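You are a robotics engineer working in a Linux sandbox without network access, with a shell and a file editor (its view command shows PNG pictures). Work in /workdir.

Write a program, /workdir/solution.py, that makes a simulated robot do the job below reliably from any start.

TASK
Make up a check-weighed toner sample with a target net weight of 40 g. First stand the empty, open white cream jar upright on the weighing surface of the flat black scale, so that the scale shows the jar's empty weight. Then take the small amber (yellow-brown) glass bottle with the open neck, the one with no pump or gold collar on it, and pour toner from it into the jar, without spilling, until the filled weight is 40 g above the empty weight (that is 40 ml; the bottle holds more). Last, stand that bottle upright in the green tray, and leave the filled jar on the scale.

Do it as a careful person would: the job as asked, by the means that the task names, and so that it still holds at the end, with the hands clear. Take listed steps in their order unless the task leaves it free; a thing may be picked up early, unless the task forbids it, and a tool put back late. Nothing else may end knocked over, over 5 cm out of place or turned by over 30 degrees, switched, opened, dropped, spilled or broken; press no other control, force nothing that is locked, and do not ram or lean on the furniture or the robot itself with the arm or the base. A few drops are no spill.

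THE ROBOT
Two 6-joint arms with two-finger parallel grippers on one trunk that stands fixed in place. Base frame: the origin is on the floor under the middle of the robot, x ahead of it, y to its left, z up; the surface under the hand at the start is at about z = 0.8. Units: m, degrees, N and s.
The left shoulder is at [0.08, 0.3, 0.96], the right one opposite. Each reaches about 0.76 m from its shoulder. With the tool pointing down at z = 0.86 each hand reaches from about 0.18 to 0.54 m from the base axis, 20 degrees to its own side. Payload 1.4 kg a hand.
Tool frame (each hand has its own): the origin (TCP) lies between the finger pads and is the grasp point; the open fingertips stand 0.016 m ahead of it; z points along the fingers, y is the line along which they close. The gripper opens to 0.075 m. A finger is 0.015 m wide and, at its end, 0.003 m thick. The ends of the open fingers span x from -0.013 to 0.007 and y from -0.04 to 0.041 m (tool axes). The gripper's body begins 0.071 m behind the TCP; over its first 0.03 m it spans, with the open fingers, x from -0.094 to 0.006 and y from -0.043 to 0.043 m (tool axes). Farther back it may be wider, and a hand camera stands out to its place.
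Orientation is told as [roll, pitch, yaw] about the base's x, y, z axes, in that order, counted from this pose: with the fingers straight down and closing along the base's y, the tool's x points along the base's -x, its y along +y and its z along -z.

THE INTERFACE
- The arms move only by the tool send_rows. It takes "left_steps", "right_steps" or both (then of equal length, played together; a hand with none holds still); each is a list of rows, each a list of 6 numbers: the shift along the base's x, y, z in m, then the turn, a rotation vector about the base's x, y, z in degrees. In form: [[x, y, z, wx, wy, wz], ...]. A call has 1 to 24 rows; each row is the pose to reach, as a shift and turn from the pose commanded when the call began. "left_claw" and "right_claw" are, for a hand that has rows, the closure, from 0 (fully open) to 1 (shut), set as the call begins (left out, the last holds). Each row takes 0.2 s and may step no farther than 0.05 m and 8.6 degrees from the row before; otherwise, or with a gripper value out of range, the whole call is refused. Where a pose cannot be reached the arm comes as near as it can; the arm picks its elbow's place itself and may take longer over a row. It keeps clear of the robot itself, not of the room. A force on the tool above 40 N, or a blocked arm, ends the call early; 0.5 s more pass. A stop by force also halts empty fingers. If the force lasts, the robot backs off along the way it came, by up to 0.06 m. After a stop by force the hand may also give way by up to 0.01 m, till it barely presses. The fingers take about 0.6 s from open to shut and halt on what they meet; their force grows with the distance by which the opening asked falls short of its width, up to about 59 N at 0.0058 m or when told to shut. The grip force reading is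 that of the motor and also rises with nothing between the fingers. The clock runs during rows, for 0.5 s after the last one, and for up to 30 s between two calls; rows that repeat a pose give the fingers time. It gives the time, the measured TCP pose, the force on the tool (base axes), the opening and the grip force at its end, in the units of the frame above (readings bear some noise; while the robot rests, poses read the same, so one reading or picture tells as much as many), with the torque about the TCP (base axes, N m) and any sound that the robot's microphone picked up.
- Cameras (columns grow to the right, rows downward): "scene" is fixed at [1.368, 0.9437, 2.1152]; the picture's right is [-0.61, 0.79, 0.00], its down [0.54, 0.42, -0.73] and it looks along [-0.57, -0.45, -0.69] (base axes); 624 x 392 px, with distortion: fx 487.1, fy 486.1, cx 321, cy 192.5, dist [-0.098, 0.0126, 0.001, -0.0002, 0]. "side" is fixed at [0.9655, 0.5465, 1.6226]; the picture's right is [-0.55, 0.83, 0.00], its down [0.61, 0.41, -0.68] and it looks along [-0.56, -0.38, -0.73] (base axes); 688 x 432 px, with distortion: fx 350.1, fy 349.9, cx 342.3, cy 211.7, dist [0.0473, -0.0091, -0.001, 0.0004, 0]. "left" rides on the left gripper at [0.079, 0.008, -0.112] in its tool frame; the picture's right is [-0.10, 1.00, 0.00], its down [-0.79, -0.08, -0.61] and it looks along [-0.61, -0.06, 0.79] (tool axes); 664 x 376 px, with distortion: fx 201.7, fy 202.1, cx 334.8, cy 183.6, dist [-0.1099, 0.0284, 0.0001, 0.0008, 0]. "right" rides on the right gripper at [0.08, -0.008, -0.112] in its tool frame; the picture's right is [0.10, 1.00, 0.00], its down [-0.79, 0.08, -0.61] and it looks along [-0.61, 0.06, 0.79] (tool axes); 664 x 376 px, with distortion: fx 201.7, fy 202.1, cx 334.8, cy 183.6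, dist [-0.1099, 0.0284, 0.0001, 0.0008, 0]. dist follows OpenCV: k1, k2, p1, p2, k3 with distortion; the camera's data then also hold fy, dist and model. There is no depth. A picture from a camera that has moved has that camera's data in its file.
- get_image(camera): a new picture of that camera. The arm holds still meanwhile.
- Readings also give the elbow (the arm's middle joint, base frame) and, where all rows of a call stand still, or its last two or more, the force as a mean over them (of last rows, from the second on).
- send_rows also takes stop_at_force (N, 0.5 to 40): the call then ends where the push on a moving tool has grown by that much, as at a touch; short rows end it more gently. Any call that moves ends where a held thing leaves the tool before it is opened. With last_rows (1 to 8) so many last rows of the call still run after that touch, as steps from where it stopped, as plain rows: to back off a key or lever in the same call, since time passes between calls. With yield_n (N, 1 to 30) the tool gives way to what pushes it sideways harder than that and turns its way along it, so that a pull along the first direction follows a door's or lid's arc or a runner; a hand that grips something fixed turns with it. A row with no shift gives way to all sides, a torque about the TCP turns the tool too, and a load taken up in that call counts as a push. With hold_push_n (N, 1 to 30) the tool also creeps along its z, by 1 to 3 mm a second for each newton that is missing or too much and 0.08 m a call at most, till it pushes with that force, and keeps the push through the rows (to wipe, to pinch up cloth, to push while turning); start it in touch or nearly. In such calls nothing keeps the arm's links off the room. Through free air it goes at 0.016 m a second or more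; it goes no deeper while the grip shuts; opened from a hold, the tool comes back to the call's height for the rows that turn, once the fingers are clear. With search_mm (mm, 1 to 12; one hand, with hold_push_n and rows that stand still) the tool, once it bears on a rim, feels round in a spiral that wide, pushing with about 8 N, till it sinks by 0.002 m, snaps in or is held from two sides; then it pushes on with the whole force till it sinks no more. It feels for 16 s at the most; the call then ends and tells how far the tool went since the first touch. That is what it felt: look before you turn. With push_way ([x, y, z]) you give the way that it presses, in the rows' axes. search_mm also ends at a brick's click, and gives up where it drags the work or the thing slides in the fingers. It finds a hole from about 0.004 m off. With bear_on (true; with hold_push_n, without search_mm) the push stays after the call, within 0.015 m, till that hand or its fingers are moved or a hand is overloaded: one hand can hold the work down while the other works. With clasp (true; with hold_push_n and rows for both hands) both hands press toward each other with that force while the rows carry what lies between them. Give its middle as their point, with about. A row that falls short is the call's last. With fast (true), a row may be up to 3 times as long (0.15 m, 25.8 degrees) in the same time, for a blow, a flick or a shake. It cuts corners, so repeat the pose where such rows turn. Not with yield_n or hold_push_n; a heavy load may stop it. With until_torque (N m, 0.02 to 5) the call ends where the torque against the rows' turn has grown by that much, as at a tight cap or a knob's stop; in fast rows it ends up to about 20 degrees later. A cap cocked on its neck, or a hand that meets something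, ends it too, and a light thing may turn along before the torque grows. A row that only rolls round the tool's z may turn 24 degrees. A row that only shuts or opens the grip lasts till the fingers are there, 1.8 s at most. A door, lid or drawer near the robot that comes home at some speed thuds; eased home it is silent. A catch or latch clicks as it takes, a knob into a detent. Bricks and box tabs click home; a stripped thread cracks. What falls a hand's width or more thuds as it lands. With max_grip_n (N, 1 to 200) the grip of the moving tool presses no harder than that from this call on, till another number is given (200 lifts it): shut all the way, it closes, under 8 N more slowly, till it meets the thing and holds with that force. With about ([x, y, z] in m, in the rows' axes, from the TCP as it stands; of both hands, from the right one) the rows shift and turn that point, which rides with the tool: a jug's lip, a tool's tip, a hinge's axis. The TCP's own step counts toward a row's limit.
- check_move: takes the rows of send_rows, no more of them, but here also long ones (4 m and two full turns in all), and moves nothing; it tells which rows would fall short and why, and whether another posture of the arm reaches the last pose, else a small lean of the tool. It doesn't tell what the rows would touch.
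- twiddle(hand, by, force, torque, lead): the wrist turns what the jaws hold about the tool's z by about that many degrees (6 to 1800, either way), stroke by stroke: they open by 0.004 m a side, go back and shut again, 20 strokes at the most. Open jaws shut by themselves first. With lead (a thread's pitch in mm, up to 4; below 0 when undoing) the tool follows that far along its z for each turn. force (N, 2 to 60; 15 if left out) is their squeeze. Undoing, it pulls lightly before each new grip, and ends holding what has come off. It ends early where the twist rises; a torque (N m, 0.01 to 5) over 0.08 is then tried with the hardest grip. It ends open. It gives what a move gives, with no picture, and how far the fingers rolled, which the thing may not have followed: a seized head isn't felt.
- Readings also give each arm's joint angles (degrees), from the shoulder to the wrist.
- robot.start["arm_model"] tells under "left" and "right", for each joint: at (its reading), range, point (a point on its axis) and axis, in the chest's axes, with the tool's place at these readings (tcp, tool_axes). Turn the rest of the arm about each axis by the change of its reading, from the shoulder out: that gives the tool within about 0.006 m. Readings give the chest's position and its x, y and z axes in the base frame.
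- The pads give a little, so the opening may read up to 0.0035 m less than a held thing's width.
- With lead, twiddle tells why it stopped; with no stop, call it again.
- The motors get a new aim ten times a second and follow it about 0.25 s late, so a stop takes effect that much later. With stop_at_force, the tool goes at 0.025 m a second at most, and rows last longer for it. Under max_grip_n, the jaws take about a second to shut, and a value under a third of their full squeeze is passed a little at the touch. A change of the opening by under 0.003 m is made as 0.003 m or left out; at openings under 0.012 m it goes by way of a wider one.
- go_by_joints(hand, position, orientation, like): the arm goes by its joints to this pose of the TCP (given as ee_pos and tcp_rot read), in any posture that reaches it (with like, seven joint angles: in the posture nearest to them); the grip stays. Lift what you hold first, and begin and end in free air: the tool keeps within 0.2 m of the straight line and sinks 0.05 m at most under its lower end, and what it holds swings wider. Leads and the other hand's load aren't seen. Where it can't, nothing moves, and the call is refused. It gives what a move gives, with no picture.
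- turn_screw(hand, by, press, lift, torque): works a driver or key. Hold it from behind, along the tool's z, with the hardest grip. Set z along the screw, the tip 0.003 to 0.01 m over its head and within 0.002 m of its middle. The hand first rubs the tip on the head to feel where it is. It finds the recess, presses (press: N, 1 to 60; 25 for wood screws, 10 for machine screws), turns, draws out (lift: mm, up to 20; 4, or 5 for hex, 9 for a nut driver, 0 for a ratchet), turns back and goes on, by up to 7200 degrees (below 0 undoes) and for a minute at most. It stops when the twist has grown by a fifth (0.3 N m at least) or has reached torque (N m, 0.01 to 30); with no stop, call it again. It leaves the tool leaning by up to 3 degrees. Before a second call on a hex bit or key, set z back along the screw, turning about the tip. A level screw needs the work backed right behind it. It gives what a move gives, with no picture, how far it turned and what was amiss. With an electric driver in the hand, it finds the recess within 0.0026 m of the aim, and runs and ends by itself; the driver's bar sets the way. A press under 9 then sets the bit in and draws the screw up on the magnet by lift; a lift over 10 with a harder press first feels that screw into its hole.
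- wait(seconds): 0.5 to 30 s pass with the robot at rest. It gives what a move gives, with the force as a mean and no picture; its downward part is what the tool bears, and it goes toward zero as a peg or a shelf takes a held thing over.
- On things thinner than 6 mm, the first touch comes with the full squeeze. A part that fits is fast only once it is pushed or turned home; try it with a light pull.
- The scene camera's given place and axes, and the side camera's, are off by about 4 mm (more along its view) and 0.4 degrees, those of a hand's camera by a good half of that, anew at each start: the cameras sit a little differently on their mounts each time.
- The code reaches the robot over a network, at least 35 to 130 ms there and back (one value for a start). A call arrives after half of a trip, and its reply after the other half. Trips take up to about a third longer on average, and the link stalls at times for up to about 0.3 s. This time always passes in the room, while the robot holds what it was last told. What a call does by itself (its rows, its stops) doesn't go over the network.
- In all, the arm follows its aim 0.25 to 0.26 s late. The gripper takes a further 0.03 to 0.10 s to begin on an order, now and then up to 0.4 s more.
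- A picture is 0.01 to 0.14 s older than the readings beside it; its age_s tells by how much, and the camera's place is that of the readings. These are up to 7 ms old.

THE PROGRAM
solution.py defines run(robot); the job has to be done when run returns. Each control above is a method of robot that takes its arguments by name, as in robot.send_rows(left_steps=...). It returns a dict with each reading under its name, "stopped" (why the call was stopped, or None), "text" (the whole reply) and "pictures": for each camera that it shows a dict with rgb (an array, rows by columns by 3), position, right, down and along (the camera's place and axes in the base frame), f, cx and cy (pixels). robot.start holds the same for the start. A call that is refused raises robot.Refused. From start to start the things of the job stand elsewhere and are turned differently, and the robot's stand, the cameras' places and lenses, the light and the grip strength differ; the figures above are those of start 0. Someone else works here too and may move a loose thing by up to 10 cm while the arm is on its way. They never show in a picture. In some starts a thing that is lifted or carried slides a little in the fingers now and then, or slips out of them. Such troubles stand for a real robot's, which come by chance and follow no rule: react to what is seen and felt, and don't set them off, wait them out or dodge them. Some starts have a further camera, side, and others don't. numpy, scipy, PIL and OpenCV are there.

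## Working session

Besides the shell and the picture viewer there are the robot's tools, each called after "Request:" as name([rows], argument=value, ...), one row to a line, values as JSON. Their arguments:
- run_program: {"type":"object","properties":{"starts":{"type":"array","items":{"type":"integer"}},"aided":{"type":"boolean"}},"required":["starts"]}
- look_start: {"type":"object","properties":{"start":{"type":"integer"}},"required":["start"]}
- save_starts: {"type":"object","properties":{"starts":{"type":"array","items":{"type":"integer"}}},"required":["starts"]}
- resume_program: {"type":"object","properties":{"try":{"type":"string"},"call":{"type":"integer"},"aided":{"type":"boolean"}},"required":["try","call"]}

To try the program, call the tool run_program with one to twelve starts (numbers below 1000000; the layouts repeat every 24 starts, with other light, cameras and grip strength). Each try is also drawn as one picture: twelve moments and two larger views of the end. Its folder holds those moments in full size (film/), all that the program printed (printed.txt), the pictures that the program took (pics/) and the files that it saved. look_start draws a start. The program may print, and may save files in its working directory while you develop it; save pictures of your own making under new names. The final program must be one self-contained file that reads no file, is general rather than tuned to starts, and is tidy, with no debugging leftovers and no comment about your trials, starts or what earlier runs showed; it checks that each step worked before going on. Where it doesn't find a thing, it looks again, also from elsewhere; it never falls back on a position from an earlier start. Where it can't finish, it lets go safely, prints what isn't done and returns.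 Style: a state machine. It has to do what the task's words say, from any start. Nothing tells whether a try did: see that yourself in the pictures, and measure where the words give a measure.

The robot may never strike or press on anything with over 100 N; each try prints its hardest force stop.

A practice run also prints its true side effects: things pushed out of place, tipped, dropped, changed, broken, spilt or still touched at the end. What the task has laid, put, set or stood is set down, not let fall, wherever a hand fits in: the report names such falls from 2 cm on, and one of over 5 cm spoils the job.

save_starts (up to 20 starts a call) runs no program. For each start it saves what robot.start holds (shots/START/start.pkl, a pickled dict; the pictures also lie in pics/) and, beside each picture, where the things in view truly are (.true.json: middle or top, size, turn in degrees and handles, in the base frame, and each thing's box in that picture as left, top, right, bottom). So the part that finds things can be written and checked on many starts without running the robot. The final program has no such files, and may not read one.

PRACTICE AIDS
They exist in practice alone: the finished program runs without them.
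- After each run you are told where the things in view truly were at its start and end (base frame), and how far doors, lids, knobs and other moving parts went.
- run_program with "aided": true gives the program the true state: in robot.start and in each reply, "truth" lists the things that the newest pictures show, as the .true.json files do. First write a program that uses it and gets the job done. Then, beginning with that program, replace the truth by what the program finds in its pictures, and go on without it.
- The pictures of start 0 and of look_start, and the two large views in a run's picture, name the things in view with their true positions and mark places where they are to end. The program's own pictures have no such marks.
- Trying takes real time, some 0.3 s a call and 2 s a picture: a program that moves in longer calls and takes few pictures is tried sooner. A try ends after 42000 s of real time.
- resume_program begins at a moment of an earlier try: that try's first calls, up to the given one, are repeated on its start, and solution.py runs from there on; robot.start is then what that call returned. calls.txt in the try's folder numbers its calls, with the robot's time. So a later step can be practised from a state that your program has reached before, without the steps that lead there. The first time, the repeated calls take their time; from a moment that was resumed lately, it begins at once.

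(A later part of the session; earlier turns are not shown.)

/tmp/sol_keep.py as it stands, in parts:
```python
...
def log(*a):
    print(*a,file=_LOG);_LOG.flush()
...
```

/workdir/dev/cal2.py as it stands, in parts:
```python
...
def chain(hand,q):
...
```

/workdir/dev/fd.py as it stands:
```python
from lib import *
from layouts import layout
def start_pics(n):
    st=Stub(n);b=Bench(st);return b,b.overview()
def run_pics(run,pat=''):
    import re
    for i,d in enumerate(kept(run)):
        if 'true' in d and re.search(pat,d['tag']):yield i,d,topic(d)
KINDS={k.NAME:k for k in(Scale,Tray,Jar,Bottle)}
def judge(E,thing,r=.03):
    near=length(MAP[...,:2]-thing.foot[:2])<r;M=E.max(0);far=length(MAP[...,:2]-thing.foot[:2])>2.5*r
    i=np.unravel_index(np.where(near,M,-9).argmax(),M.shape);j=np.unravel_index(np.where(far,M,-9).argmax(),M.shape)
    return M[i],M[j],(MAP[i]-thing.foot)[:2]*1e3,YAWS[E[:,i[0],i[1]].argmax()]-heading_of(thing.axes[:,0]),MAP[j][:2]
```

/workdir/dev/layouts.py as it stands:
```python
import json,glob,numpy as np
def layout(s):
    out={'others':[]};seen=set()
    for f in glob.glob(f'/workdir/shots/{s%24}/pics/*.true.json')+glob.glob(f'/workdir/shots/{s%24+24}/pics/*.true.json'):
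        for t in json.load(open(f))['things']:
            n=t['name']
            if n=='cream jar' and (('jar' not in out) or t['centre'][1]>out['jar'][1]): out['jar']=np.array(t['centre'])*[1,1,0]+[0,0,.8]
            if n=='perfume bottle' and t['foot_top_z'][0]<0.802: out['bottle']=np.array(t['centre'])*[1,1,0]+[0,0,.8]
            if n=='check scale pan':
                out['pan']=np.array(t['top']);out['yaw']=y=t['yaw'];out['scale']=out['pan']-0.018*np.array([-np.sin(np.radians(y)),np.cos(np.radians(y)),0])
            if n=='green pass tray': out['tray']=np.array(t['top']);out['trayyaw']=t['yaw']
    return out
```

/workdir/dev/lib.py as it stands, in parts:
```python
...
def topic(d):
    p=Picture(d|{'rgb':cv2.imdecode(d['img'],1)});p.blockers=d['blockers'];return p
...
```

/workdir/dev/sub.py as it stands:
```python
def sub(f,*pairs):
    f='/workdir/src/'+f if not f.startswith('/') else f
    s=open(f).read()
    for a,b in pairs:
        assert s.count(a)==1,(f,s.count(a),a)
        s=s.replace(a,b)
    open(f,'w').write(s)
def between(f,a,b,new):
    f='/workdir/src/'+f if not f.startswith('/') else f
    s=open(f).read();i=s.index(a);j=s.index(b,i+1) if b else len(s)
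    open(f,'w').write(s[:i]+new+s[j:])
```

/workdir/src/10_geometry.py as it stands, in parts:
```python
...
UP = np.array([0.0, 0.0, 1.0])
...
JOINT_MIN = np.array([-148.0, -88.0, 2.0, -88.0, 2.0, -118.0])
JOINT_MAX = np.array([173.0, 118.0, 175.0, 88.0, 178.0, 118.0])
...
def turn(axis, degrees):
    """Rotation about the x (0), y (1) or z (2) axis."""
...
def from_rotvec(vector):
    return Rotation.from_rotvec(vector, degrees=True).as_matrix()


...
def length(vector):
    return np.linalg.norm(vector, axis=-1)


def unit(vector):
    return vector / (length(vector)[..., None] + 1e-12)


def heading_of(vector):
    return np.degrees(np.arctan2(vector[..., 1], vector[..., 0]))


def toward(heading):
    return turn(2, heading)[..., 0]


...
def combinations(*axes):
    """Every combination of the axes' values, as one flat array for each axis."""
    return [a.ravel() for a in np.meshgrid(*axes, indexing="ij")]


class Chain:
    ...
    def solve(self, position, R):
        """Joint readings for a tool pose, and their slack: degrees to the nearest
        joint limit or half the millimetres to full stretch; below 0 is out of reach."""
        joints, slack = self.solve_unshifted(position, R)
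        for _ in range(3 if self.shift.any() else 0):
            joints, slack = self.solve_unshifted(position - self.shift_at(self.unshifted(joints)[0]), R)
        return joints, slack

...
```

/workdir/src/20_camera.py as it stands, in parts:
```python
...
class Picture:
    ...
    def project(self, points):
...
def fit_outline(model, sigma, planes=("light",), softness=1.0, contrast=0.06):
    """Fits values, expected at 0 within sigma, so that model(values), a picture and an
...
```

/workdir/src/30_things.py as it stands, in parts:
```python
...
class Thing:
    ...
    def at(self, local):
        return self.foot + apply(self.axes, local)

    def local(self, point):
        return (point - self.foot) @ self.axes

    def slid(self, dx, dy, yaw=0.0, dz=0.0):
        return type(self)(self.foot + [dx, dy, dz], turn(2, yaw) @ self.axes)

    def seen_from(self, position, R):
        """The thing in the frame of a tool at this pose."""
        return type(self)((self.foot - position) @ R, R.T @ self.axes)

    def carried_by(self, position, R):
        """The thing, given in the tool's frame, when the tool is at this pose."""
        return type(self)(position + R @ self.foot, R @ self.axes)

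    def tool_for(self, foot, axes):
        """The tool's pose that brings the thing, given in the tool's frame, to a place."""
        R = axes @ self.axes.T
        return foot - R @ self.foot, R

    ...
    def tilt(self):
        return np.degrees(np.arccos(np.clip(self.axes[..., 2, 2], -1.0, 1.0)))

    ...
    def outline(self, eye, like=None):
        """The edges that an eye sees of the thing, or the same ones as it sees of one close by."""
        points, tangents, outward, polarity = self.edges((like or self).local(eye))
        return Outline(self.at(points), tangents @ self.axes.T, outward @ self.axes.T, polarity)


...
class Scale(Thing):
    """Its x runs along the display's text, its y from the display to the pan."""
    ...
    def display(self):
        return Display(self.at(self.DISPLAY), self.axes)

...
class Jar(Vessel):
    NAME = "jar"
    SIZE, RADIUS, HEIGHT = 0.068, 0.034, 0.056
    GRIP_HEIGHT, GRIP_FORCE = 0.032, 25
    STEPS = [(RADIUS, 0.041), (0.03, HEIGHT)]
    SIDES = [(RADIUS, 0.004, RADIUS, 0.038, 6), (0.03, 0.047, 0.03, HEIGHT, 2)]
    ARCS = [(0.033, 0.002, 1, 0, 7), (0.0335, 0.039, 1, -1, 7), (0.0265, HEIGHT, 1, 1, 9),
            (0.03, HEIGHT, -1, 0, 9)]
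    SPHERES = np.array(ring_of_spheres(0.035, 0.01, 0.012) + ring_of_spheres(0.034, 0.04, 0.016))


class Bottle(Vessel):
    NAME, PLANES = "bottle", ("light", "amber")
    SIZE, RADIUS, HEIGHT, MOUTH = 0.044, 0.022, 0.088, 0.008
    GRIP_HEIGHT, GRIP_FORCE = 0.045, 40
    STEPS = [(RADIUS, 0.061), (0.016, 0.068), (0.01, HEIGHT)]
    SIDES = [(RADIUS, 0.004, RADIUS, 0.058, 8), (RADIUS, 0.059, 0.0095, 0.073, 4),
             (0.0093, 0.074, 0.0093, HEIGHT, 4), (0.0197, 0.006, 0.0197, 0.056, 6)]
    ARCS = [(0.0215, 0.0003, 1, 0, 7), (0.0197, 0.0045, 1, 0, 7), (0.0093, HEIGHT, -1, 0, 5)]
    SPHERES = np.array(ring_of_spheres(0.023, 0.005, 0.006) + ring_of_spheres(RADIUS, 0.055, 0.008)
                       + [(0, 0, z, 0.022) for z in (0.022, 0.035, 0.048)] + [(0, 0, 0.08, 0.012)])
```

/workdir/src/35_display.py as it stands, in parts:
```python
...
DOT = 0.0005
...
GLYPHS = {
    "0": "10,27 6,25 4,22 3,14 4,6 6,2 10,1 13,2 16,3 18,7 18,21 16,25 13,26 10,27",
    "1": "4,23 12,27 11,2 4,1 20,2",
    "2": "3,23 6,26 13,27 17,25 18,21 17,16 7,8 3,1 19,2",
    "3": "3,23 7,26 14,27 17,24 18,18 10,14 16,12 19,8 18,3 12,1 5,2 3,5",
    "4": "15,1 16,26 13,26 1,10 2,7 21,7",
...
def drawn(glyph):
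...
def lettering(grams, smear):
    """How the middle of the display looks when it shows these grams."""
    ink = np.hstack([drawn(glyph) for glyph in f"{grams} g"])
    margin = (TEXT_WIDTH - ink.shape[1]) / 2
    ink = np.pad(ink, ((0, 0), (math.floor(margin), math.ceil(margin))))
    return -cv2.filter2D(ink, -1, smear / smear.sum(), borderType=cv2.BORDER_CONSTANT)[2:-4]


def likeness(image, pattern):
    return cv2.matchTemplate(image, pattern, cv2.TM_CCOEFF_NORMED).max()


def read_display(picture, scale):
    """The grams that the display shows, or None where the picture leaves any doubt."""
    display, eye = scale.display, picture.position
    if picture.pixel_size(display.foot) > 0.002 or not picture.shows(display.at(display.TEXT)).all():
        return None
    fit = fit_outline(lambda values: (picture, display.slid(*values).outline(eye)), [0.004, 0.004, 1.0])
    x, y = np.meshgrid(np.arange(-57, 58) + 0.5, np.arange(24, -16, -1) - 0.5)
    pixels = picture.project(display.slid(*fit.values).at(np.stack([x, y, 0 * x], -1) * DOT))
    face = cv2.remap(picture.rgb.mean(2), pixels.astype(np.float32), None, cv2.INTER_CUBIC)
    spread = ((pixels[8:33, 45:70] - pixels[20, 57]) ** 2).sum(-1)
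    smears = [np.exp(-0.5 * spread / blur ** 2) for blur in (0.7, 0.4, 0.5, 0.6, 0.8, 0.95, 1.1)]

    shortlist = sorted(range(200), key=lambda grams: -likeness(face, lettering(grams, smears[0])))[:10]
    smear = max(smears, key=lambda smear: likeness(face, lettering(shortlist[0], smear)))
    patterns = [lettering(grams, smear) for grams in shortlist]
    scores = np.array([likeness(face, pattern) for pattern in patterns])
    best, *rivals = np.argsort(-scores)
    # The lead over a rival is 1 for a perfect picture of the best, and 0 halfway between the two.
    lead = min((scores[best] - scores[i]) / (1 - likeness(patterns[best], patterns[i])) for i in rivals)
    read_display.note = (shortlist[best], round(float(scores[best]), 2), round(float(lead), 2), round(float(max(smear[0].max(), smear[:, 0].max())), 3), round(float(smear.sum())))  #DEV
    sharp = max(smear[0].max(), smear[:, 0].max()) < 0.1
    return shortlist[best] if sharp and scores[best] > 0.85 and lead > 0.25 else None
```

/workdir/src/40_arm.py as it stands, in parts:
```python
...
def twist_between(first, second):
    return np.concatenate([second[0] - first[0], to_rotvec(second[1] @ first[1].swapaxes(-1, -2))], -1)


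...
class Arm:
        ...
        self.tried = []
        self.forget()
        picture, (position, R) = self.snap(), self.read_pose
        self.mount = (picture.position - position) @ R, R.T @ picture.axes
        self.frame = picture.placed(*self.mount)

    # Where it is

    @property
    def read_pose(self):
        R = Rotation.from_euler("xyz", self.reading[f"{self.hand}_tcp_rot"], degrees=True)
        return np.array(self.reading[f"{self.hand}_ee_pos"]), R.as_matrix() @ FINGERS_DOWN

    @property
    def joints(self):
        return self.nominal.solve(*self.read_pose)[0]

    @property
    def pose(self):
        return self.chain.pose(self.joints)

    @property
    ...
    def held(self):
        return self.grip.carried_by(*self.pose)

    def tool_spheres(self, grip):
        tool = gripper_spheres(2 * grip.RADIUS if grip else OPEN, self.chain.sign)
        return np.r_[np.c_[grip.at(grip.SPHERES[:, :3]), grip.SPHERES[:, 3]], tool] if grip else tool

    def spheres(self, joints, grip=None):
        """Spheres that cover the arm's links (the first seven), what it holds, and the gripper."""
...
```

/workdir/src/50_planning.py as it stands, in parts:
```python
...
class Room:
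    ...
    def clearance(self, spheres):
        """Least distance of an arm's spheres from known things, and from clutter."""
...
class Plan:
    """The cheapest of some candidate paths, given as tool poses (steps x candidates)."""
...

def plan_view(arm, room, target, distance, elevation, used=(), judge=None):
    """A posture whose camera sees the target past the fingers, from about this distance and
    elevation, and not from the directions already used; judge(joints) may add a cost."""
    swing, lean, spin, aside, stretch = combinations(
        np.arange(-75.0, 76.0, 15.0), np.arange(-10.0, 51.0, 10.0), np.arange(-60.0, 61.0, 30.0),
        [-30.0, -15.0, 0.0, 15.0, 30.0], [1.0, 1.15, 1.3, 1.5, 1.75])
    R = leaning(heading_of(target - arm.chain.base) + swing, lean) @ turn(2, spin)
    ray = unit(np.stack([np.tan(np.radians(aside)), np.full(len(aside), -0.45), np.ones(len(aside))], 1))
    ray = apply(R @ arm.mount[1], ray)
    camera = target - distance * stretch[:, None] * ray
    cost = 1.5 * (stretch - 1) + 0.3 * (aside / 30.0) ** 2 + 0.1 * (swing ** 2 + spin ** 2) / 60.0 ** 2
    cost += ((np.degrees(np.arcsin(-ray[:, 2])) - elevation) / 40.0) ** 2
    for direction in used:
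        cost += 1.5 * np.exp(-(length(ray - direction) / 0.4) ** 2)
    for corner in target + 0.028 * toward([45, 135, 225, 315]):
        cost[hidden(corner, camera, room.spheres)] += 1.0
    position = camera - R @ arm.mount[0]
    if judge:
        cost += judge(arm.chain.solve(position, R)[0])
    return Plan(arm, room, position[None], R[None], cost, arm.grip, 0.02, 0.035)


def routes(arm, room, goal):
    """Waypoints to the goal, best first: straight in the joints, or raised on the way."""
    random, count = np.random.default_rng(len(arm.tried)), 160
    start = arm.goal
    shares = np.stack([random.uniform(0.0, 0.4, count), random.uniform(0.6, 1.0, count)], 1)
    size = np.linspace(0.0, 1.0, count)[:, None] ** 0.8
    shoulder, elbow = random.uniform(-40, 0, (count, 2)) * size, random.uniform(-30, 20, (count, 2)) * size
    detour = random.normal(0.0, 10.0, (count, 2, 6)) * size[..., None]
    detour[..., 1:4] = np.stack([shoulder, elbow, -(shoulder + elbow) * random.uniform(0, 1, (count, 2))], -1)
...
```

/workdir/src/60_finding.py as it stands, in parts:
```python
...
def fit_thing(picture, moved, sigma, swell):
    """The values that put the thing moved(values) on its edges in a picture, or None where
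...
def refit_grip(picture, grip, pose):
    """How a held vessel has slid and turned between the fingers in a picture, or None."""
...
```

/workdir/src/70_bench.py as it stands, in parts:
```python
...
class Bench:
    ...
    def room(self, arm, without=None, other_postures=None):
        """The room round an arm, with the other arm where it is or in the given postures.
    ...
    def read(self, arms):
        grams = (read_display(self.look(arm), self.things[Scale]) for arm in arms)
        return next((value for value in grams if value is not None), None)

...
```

View /workdir/view/a.png

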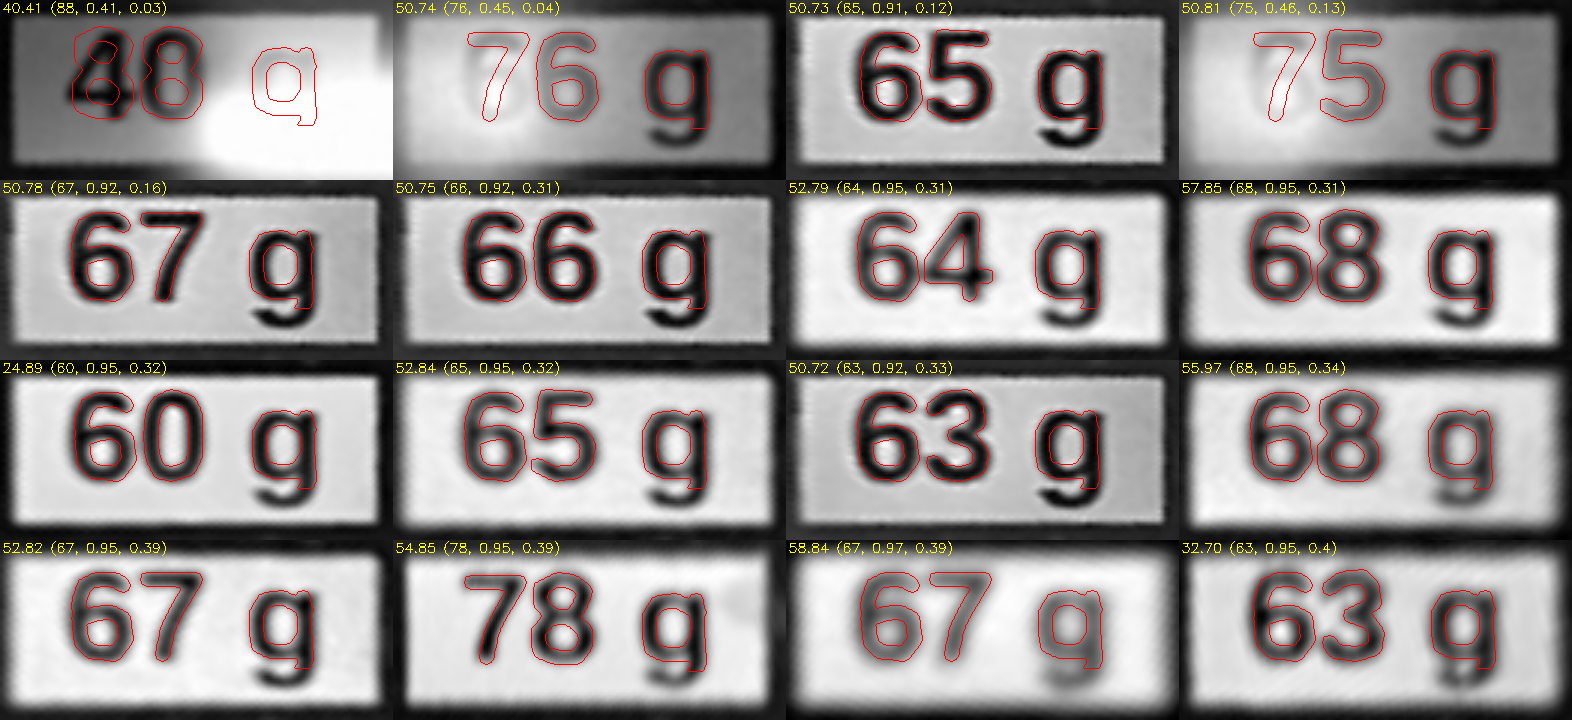

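```bash
cd /workdir/dev && cat > d3.py <<'E'
from fd import *
import lib
D=pickle.load(open('/tmp/disp.pkl','rb'));S={}
for d in D:
    k=(d['run'],d['hand'],d['note'][0])
    if k in S or d['note'][1]<.9:continue
    p=topic(d['d']);s=Scale(*d['d']['believed']['scale']);display,eye=s.display,p.position
    fit = fit_outline(lambda values: (p, display.slid(*values).outline(eye)), [0.004, 0.004, 1.0,.003])
    x, y = np.meshgrid(np.arange(-57, 58) + 0.5, np.arange(24, -16, -1) - 0.5)
    best=None
    for dx in(0,.5):
      for dy in(0,.5):
        pixels = p.project(display.slid(*fit.values).at(np.stack([x+dx, y+dy, 0 * x], -1) * DOT))
        face = cv2.remap(p.rgb.mean(2), pixels.astype(np.float32), None, cv2.INTER_CUBIC)
        spread = ((pixels[8:33, 45:70] - pixels[20, 57]) ** 2).sum(-1)
        for sm in [np.exp(-0.5 * spread / blur ** 2) for blur in (0.7, 0.3,0.4, 0.5, 0.6, 0.8, 0.95, 1.1)]:
            v=likeness(face,lettering(k[2],sm))
            if not best or v>best[0]:best=(v,face,sm)
    S[k]=(k[2],*best[1:])
S=list(S.values());print(len(S),collections.Counter(''.join(str(s[0]) for s in S)))
def score(g):
    drawn.cache_clear();return np.mean([likeness(f,lettering(v,sm)) for v,f,sm in (S[::3] if g=='g' else S) if g in f'{v} g'])
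for it in range(3):
  for g in 'g6748059321':
    pts=[tuple(map(int,p.split(','))) for p in GLYPHS[g].split()];cur=s0=score(g)
    for k in range(len(pts)):
        for dx,dy in((1,0),(-1,0),(0,1),(0,-1),(1,1),(-1,-1),(1,-1),(-1,1)):
            new=[(p[0]+dx,p[1]+dy) if p==pts[k] else p for p in pts];old=GLYPHS[g]
            GLYPHS[g]=' '.join('%d,%d'%p for p in new);v=score(g)
            if v>cur+5e-5:cur,pts=v,new
            else:GLYPHS[g]=old
    print(g,round(float(s0),3),round(float(cur),3),end=' | ')
  print()
open('/tmp/glyphs.txt','w').write('GLYPHS = {\n'+''.join(f'    "{g}": "{v}",\n' for g,v in GLYPHS.items()));print(open('/tmp/glyphs.txt').read())
E
time python d3.py
```

```text
175 Counter({'7': 74, '6': 65, '4': 52, '0': 37, '5': 35, '8': 34, '9': 20, '3': 12, '2': 11, '1': 10})
g 0.964 0.967 | 6 0.968 0.972 | 7 0.967 0.971 | 4 0.965 0.967 | 8 0.97 0.97 | 0 0.97 0.971 | 5 0.968 0.969 | 9 0.977 0.979 | 3 0.974 0.974 | 2 0.977 0.979 | 1 0.973 0.975 | 
g 0.97 0.97 | 6 0.971 0.971 | 7 0.971 0.972 | 4 0.968 0.968 | 8 0.972 0.972 | 0 0.971 0.971 | 5 0.97 0.97 | 9 0.979 0.979 | 3 0.974 0.975 | 2 0.979 0.979 | 1 0.975 0.975 | 
g 0.971 0.971 | 6 0.972 0.972 | 7 0.972 0.972 | 4 0.968 0.968 | 8 0.972 0.972 | 0 0.971 0.971 | 5 0.97 0.97 | 9 0.979 0.979 | 3 0.975 0.975 | 2 0.98 0.98 | 1 0.975 0.975 | 
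GLYPHS = {
    "0": "10,27 6,25 4,22 3,14 4,6 7,2 10,1 14,2 16,3 18,8 18,20 16,25 14,26 10,27",
    "1": "4,23 12,27 12,2 4,1 19,2",
    "2": "4,23 7,26 11,27 17,25 18,22 18,18 7,8 2,2 19,2",
    "3": "3,23 7,26 12,27 18,24 17,17 10,14 14,14 19,8 18,3 12,1 6,2 3,5",
    "4": "15,1 15,27 12,25 0,9 2,7 20,7",
    "5": "17,26 5,27 3,15 11,16 16,15 19,11 18,5 15,2 9,1 2,4",
    "6": "17,24 15,26 8,26 5,24 2,16 4,5 7,2 13,1 18,5 18,13 14,15 10,16 2,12",
    "7": "2,26 18,26 13,16 9,9 7,1",
    "8": "7,15 3,20 3,24 9,27 14,26 18,23 16,18 14,14 7,15 2,9 3,3 9,1 14,1 18,5 18,10 14,14",
    "9": "4,4 8,1 14,2 17,5 19,10 18,22 15,26 8,27 3,22 4,14 8,12 12,12 19,15",
    "g": "19,20 19,-2 16,-7 11,-8 3,-6 11,-8 16,-7 19,-2 18,9 17,2 7,2 3,5 3,14 5,19 11,20 19,16",

real	2m12.513s
user	1m59.582s
sys	0m0.662s
```

```bash
cd /workdir/dev && cat > d4.py <<'E'
from fd import *
D=pickle.load(open('/tmp/disp.pkl','rb'));R=[]
for d in D:
    p=topic(d['d']);s=Scale(*d['d']['believed']['scale']);v=read_display(p,s);n=read_display.note
    if d['note'][1]>.8:
        R.append((n[2],n[1],n[0],d['run'][9:],d['i']))
        if n[0]!=d['note'][0]:print('differs',d['run'],d['i'],n,d['note'])
    elif v is not None:print('accepted',d['run'],d['i'],n)
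print(np.percentile([r[:2] for r in R],[0,1,5,25,50],axis=0).T,sorted(R)[:8])
E
python - <<'E'
from sub import *
between('35_display.py','GLYPHS = {','}\n',open('/tmp/glyphs.txt').read())
E
python d4.py
python - <<'E'
from sub import *
sub('35_display.py',('[0.004, 0.004, 1.0])','[0.004, 0.004, 1.0, 0.002])'))
E
python d4.py
```

```text
[[0.49   0.5312 0.636  0.76   0.81  ]
 [0.93   0.93   0.95   0.96   0.97  ]] [(0.49, 0.93, 66, '50', 75), (0.5, 0.93, 67, '50', 78), (0.5, 0.96, 53, '25', 83), (0.51, 0.93, 67, '50', 76), (0.52, 0.96, 56, '25', 85), (0.53, 0.96, 58, '52', 75), (0.54, 0.93, 65, '50', 73), (0.54, 0.93, 65, '50', 80)]
[[0.5    0.5236 0.636  0.74   0.81  ]
 [0.92   0.93   0.95   0.96   0.97  ]] [(0.5, 0.96, 53, '25', 83), (0.51, 0.96, 48, '54', 67), (0.51, 0.96, 78, '54', 86), (0.52, 0.96, 56, '25', 85), (0.52, 0.96, 78, '54', 84), (0.52, 0.96, 78, '54', 85), (0.55, 0.93, 67, '50', 78), (0.56, 0.96, 48, '40', 69)]
```

```bash
cd /workdir/dev && cat > f14.py <<'E'
from fd import *
np.set_printoptions(precision=1)
H=[]
for run in sorted(os.listdir('../runs')):
    if run<'015':continue
    for i,d,p in run_pics(run,'track_held'):
        h=[h for h in d['held'] if h[0]==d['hand']][0];kind=KINDS[h[1]];held=kind(h[2],h[3]);c=held.at(kind.HEIGHT/2*UP)
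        t=min((t for t in d['truth'] if 'centre' in t and 'tilt' in t),key=lambda t:length(t['centre']-c),default=None)
        if t is None or length(t['centre']-c)>.03:continue
        d=dict(d);d['blockers']=d['blockers'][len(kind.SPHERES):]
        H.append(dict(run=run,i=i,d=d,kind=h[1],held=(h[2],h[3]),pose=h[4],centre=np.array(t['centre']),tilt=t['tilt']))
pickle.dump(H,open('/tmp/held.pkl','wb'))
last=None
for h in H:
    if h['kind']!='bottle':continue
    p=topic(h['d']);g=Bottle(*h['held']).seen_from(*h['pose']);n=refit_grip(p,g,h['pose'])
    if h['run']!=last:print('\n',h['run'][9:],end=': ');last=h['run']
    e=lambda g:(g.carried_by(*h['pose']).local(h['centre'])-.044*UP)*1e3
    a=e(g);b=e(n) if n else a*np.nan
    print(f"{h['tilt']}°[{a[0]:.0f},{a[2]:.0f},{h['tilt']-g.carried_by(*h['pose']).tilt:.0f}>{b[0]:.0f},{b[2]:.0f},{h['tilt']-(n or g).carried_by(*h['pose']).tilt:.0f}]",end=' ')
E
python f14.py
```

```text
 24: 2°[-1,-1,0>-2,-1,1] 58°[-1,0,1>-2,0,-0] 57°[-1,1,-1>-2,1,0] 65°[-3,-2,-1>-4,-2,1] 74°[-2,-3,-0>-3,-3,-0] 83°[-1,-2,-0>-2,-2,1] 90°[-1,-3,-1>-1,-3,-0] 92°[-1,-2,-1>-1,-2,-0] 94°[-2,-3,-1>-2,-3,-1] 95°[-1,-2,-0>-2,-2,-0] 1°[-4,-3,0>-3,-3,-0] 
 25: 4°[-3,-3,1>-2,-0,1] 54°[-0,-2,-3>-3,-2,-2] 55°[-3,-1,-2>-3,-1,-2] 63°[-4,-3,-3>-2,-2,-2] 72°[-3,-3,-2>-3,-3,-1] 81°[-3,-4,-2>-3,-3,-1] 90°[-4,-3,-2>-3,-3,0] 89°[-2,-4,-6>-1,-3,-3] 92°[-3,-4,-6>-2,-3,-2] 93°[-2,-4,-6>-1,-2,-2] 94°[-3,-4,-6>-2,-3,-4] 13°[-3,-3,10>-3,-1,7] 
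 32: 4°[-2,-7,-0>-3,-8,0] 57°[-1,-3,-0>-7,-6,1] 59°[-7,-5,1>-9,-3,3] 67°[-7,-6,0>-4,-3,1] 77°[-3,-3,1>-3,-3,2] 86°[-3,-2,2>-2,-2,2] 91°[-3,-2,2>-2,-2,2] 94°[-3,-2,2>-2,-2,2] 96°[-3,-2,2>-1,-2,1] 2°[-8,-3,2>-3,-3,2] 
 40: 2°[-3,3,0>-3,2,0] 58°[-3,0,1>-4,0,2] 60°[-4,-1,2>-3,-1,2] 69°[-4,-2,2>-4,-2,3] 78°[-4,-1,2>-3,-1,2] 87°[-5,-0,2>-5,-0,3] 92°[-5,-1,2>-4,-1,4] 94°[-5,-1,2>-5,-1,3] 96°[-5,-0,2>-4,-0,4] 3°[-9,-1,3>-7,-0,2] 
 50: 3°[-4,0,1>-6,-0,1] 57°[-4,-1,0>-4,-1,0] 57°[-3,0,0>-7,-1,1] 67°[-9,-4,1>-6,-3,4] 76°[-9,-4,1>-5,-2,3] 60°[-4,-1,3>-4,-1,4] 61°[-3,-1,4>-3,-1,3] 67°[-3,-2,4>-4,-2,4] 72°[-4,-1,4>-5,-1,4] 78°[-3,-1,4>-4,-2,4] 83°[-4,-2,4>-4,-1,5] 87°[-3,-1,4>-3,-1,4] 91°[-4,-2,4>-4,-2,4] 94°[-3,-2,4>-4,-2,4] 4°[-6,-1,4>-6,-1,4] 
 51: 3°[-4,-3,1>-4,-2,0] 
 52: 3°[-3,-2,1>-2,-0,-0] 56°[1,2,-2>-0,2,-2] 56°[-2,1,-2>-1,1,-0] 64°[-3,-1,-2>-4,-1,1] 73°[-2,-2,-1>-4,-2,2] 81°[-2,-2,-2>-3,-2,-0] 86°[-2,-3,-1>-3,-3,-0] 89°[-2,-3,-2>-3,-3,1] 93°[-1,-3,-2>-2,-2,-0] 95°[-2,-3,-2>-3,-2,-2] 1°[-5,-4,-0>-4,-4,-0] 
 53: 4°[-2,-2,-0>-3,-4,-1] 56°[-3,-3,-1>-3,-2,1] 59°[-2,-2,1>-4,-2,1] 68°[-3,-3,1>-5,-3,3] 77°[-2,-3,1>-4,-3,4] 86°[-1,-3,1>-3,-3,3] 90°[-1,-3,1>-3,-3,3] 92°[-2,-3,1>-3,-3,2] 93°[-1,-3,1>-2,-3,2] 94°[-2,-3,1>-3,-3,2] 2°[-2,-3,-1>-1,-3,-3] 
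 54: 3°[-7,-1,1>-7,-0,2] 59°[-4,-6,2>nan,nan,2] 60°[-2,-6,2>-4,-5,4] 68°[-1,-4,2>-2,-3,2] 77°[-1,-3,2>-2,-2,3] 86°[-1,-1,2>-1,0,3] 90°[-1,-1,1>-2,0,3] 95°[-0,0,2>-1,1,3] 96°[0,-0,2>-1,1,2] 2°[-4,-3,2>-5,-1,-1] 
 55: 4°[-4,-4,-0>-5,-6,1] 57°[-4,-4,0>-4,-3,0] 58°[-4,-3,0>-4,-3,0] 67°[-3,-2,1>-3,-2,2] 75°[-2,-3,0>-2,-3,1] 84°[-2,-2,0>-2,-2,0] 88°[-2,-2,0>-2,-2,-0] 92°[-1,-2,-0>-1,-2,-1] 95°[-1,-2,0>-1,-2,-0] 96°[-1,-2,0>-1,-2,0] 2°[-5,-3,2>-4,-2,-1] 
 57: 2°[-4,-1,0>-4,-1,-0] 56°[-3,-2,-1>-3,-2,1] 60°[-4,-5,2>-8,-6,3] 70°[-8,-5,3>-4,-4,4] 78°[-7,-6,3>-4,-4,3] 88°[-7,-5,3>-2,-4,3] 91°[-7,-6,2>-2,-4,3] 94°[-1,-4,3>-1,-4,3] 95°[-2,-5,4>-2,-4,4] 3°[-7,-2,3>-5,-2,1] 
 58: 4°[-3,-5,0>-5,-5,2] 58°[-2,-4,1>-3,-4,-0] 57°[-3,-2,-1>-3,-3,-1] 65°[-3,-4,-1>-3,-4,0] 74°[-3,-4,-0>-1,-4,0] 83°[-2,-4,-0>-1,-4,-0] 87°[-1,-4,-0>-0,-4,0] 91°[-1,-4,-0>0,-4,-1] 94°[-1,-3,-1>0,-3,-2] 95°[-1,-4,-1>0,-4,-1] 1°[-6,-2,1>nan,nan,1] 
```

```bash
cd /workdir/dev && cat > f15.py <<'E'
from fd import *
np.set_printoptions(precision=2)
H=pickle.load(open('/tmp/held.pkl','rb'))
for name in('jar','bottle'):
  for up in (True,False):
    K=KINDS[name];HH=[h for h in H if h['kind']==name and (h['tilt']<20)==up]
    if not up:HH=HH[::4]
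    if not HH:continue
    for off in(0,.008,.014,.02,-.012,-.024):
        R=[]
        for h in HH:
            p=topic(h['d']);held=K(*h['held']);dz=(h['centre']-held.at(K.HEIGHT/2*UP))[2]
            g=held.slid(0,0,0,off+dz*up).seen_from(*h['pose']);n=refit_grip(p,g,h['pose'])
            R.append((n is not None,fit_thing.fit.support,abs((h['centre']-(n or g).carried_by(*h['pose']).at(K.HEIGHT/2*UP))[2])*1e3))
        R=np.array(R);ok=R[:,0]>0;good=ok&(R[:,2]<(4.5 if up else 7))
        print(name,up,off,len(R),'good',good.sum(),'wrong',(ok&~good).sum(),'none',(~ok).sum(),'supp good',np.percentile(R[good,1],[0,50]) if good.any() else '','other',np.percentile(R[~good,1],[50,100]) if (~good).any() else '')
E
python f15.py
```

```text
jar True 0 27 good 27 wrong 0 none 0 supp good [0.69 0.81] other 
jar True 0.008 27 good 27 wrong 0 none 0 supp good [0.69 0.79] other 
jar True 0.014 27 good 22 wrong 1 none 4 supp good [0.56 0.81] other [0.4  0.73]
jar True 0.02 27 good 2 wrong 4 none 21 supp good [0.77 0.82] other [0.4  0.75]
jar True -0.012 27 good 22 wrong 0 none 5 supp good [0.62 0.82] other [0.35 0.41]
jar True -0.024 27 good 0 wrong 1 none 26 supp good  other [0.33 0.54]
bottle True 0 23 good 20 wrong 3 none 0 supp good [0.46 0.52] other [0.52 0.56]
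bottle True 0.008 23 good 20 wrong 3 none 0 supp good [0.4  0.51] other [0.52 0.56]
bottle True 0.014 23 good 18 wrong 3 none 2 supp good [0.41 0.52] other [0.44 0.6 ]
bottle True 0.02 23 good 3 wrong 9 none 11 supp good [0.52 0.52] other [0.39 0.56]
bottle True -0.012 23 good 20 wrong 3 none 0 supp good [0.41 0.51] other [0.52 0.58]
bottle True -0.024 23 good 2 wrong 5 none 16 supp good [0.48 0.49] other [0.33 0.49]
bottle False 0 25 good 25 wrong 0 none 0 supp good [0.41 0.51] other 
bottle False 0.008 25 good 24 wrong 0 none 1 supp good [0.41 0.49] other [0.33 0.33]
bottle False 0.014 25 good 22 wrong 0 none 3 supp good [0.41 0.51] other [0.37 0.4 ]
bottle False 0.02 25 good 20 wrong 0 none 5 supp good [0.41 0.51] other [0.33 0.38]
bottle False -0.012 25 good 22 wrong 2 none 1 supp good [0.44 0.5 ] other [0.49 0.57]
bottle False -0.024 25 good 1 wrong 17 none 7 supp good [0.51 0.51] other [0.43 0.59]
```

```bash
cd /workdir/dev && python - <<'E'
from sub import *
between('60_finding.py','def refit_grip','def laid_flat','''def refit_grip(picture, grip, pose):
    """How a held vessel has slid and turned between the fingers in a picture, or None."""
    closing = np.array([0.0, 1.0, 0.0])
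    level = unit(np.cross(closing, UP @ pose[1]))
    down = np.cross(closing, level)

    def slipped(across, aside, angle, sunk):
        return grip.carried_by(across * level + aside * closing + (sunk + 0.006) * down, turn(1, angle))

    values = fit_thing(picture, lambda values: slipped(*values).carried_by(*pose),
                       [0.003, 0.0015, 3.0, 0.008], 0.0001)
    return None if values is None else slipped(*values)


''')
E
python - <<'E'
import numpy as np
c=np.array([0,1.,0]);u=np.array([0,0,-1.]);l=np.cross(c,u);print(np.cross(c,l))
E
sed -i 's/for off in(0,.008,.014,.02,-.012,-.024)/for off in(0,.008,.014,.02,.026,-.005)/' f15.py; python f15.py
```

```text
[ 0. -0.  1.]
jar True 0 27 good 27 wrong 0 none 0 supp good [0.69 0.81] other 
jar True 0.008 27 good 27 wrong 0 none 0 supp good [0.69 0.81] other 
jar True 0.014 27 good 27 wrong 0 none 0 supp good [0.69 0.81] other 
jar True 0.02 27 good 26 wrong 1 none 0 supp good [0.69 0.81] other [0.75 0.75]
jar True 0.026 27 good 25 wrong 1 none 1 supp good [0.56 0.79] other [0.62 0.77]
jar True -0.005 27 good 26 wrong 0 none 1 supp good [0.71 0.81] other [0.38 0.38]
bottle True 0 23 good 20 wrong 3 none 0 supp good [0.4  0.51] other [0.52 0.55]
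bottle True 0.008 23 good 19 wrong 3 none 1 supp good [0.44 0.51] other [0.46 0.56]
bottle True 0.014 23 good 20 wrong 3 none 0 supp good [0.38 0.52] other [0.52 0.56]
bottle True 0.02 23 good 20 wrong 3 none 0 supp good [0.4 0.5] other [0.54 0.58]
bottle True 0.026 23 good 19 wrong 3 none 1 supp good [0.4  0.51] other [0.47 0.56]
bottle True -0.005 23 good 20 wrong 3 none 0 supp good [0.38 0.52] other [0.52 0.56]
bottle False 0 25 good 25 wrong 0 none 0 supp good [0.38 0.49] other 
bottle False 0.008 25 good 24 wrong 0 none 1 supp good [0.4  0.49] other [0.37 0.37]
bottle False 0.014 25 good 24 wrong 0 none 1 supp good [0.38 0.49] other [0.26 0.26]
bottle False 0.02 25 good 23 wrong 0 none 2 supp good [0.4  0.49] other [0.39 0.41]
bottle False 0.026 25 good 22 wrong 0 none 3 supp good [0.4  0.48] other [0.36 0.36]
bottle False -0.005 25 good 25 wrong 0 none 0 supp good [0.38 0.51] other 
```

```bash
cd /workdir/dev && cp -r ../src /tmp/src_016 && python - <<'E'
from sub import *
sub('30_things.py',('GRIP_HEIGHT, GRIP_FORCE = 0.032, 25','GRIP_HEIGHT, GRIP_FORCE = 0.027, 35'),('GRIP_HEIGHT, GRIP_FORCE = 0.045, 40','GRIP_HEIGHT, GRIP_FORCE = 0.034, 50'))
between('50_planning.py','def routes(',None,'''def level_paths(arm, goal, random):
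    """Paths (steps x candidates) on which the tool turns evenly and goes straight,
    or else round or over what is in its way; the lowest come first."""
    start, end = arm.chain.pose(arm.goal), arm.chain.pose(goal)
    twist, share = twist_between(start, end), np.linspace(0.0, 1.0, 30)[:, None]
    bulge = random.normal(0.0, [0.09, 0.09, 0.04], (300, 3)) * np.linspace(0.0, 1.0, 300)[:, None] ** 0.7
    bulge[:, 2] = np.abs(bulge[:, 2])
    bulge = bulge[np.argsort(length(bulge * [1, 1, 6]))]
    profile = np.sin(np.pi * share ** np.exp(random.uniform(-0.7, 0.9, len(bulge))))
    position = (start[0] + share * twist[:3])[:, None] + profile[..., None] * bulge
    joints, slack = arm.chain.solve(position, (from_rotvec(share * twist[3:]) @ start[1])[:, None])
    smooth = np.abs(np.diff(joints, axis=0)).max((0, 2)) < 15.0
    return joints[:, smooth & (slack.min(0) > min(*slack[[0, -1], 0], 5.0) - 0.1)]


def joint_paths(arm, goal, random):
    """Paths (steps x candidates) that are straight in the joints, or raised more and more on the way."""
    start, count = arm.goal, 160
    shares = np.stack([random.uniform(0.0, 0.4, count), random.uniform(0.6, 1.0, count)])
    size = np.linspace(0.0, 1.0, count) ** 0.8
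    shoulder, elbow = random.uniform(-40, 0, (2, count)) * size, random.uniform(-30, 20, (2, count)) * size
    detour = random.normal(0.0, 10.0, (2, count, 6)) * size[:, None]
    detour[..., 1:4] = np.stack([shoulder, elbow, -(shoulder + elbow) * random.uniform(0, 1, (2, count))], -1)
    vias = np.clip(start + shares[..., None] * (goal - start) + detour,
                   np.minimum.reduce([JOINT_MIN + [4, 4, 25, 4, 4, 4], start, goal]),
                   np.maximum.reduce([JOINT_MAX - 4, start, goal]))
    corners = [start, *vias, goal]
    return np.concatenate([np.linspace(a, b, n) for a, b, n in zip(corners, corners[1:], (8, 14, 8))])


def routes(arm, room, goal):
    """Clear paths to the goal, best first. An open vessel is carried level and no higher than it has to be."""
    random = np.random.default_rng(len(arm.tried))
    makers = (level_paths, joint_paths) if arm.grip else (joint_paths,)
    paths = np.concatenate([make(arm, goal, random) for make in makers], 1)
    ends = arm.chain.pose(np.array([arm.goal, goal]))
    end_room = room.clearance(arm.spheres(np.array([arm.goal, goal]), arm.grip))
    passable = []
    for batch in np.split(paths, [1, *range(10, paths.shape[1], 30)], 1):
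        position, R = arm.chain.pose(batch)
        lack = np.zeros(batch.shape[1])
        for free, at_ends, weight in zip(room.clearance(arm.spheres(batch, arm.grip)), end_room, (1.0, 0.6)):
            wanted = (at_ends + 0.15 * length(position[..., None, :] - ends[0])).min(-1)
            lack = np.maximum(lack, weight * (np.minimum(wanted, 0.03) - free).max(0))
        if arm.grip:
            steepest = max(35.0, arm.grip.carried_by(*ends).tilt.max() + 1.0)
            lack[arm.grip.carried_by(position, R).tilt.max(0) > steepest] = np.inf
        for path, missing in zip(batch.swapaxes(0, 1), lack):
            if missing < 0.003:
                if arm.grip: log('  carry', *[np.round(v, 3) for h in [arm.grip.carried_by(*arm.chain.pose(path))] for v in (h.foot[0], h.foot[15], h.foot[-1], h.foot[:, 2].max(), round(h.tilt.max()))])  #DEV
                yield path
            elif missing < 0.012:
                passable.append((missing, path))
    for _, path in sorted(passable, key=lambda entry: entry[0]):
        log('  route lacks', _)  #DEV
        yield path


''')
sub('50_planning.py',('def plan_view(','''def plan_beside(arm, room, jar, pouring):
    """A posture that holds the bottle upright beside the jar, close to a pouring posture."""
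    side, swing = combinations(np.arange(0.0, 360.0, 15.0), np.arange(-90.0, 91.0, 10.0))
    foot = jar.foot + 0.085 * toward(side) + 0.035 * UP
    position, R = arm.grip.tool_for(foot, turn(2, heading_of(foot - arm.chain.base) + swing))
    cost = length(arm.chain.solve(position, R)[0] - pouring) / 100.0 + 0.5 * (swing / 90.0) ** 2
    cost += 8.0 * length(position - arm.chain.pose(pouring)[0])
    return Plan(arm, room, position[None], R[None], cost, arm.grip, 0.012, 0.025)


def plan_view('''))
sub('40_arm.py',('''    def tool_spheres(self, grip):''','''    @property
    def off_centre(self):
        """How far the held vessel has come from where the fingers are meant to hold it."""
        return length(self.grip.at(self.grip.GRIP_HEIGHT * UP)) if self.grip else 0.0

    def tool_spheres(self, grip):'''))
E
grep -n 'rise_clear\|track_held\|put_aside' ../src/*.py
```

```text
../src/70_bench.py:66:    def rise_clear(self, arm):
../src/70_bench.py:80:                    self.rise_clear(arm)
../src/70_bench.py:191:    def track_held(self, arm, tolerance=0.0):
../src/70_bench.py:250:        self.track_held(arm)
../src/70_bench.py:257:        self.track_held(arm)
../src/70_bench.py:272:    def put_aside(self, arm, near):
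../src/80_job.py:196:            self.bench.track_held(pouring.arm, 0.005 if step else 0.0)
../src/80_job.py:214:        self.bench.put_aside(self.bench.holder(Vessel), BENCH_MIDDLE)
../src/80_job.py:218:        self.bench.put_aside(self.bench.holder(Bottle), self.bench.last_seen[Bottle])
../src/80_job.py:225:            self.bench.rise_clear(arm)
../src/80_job.py:244:                    self.bench.put_aside(arm, self.bench.last_seen[type(arm.grip)])
```

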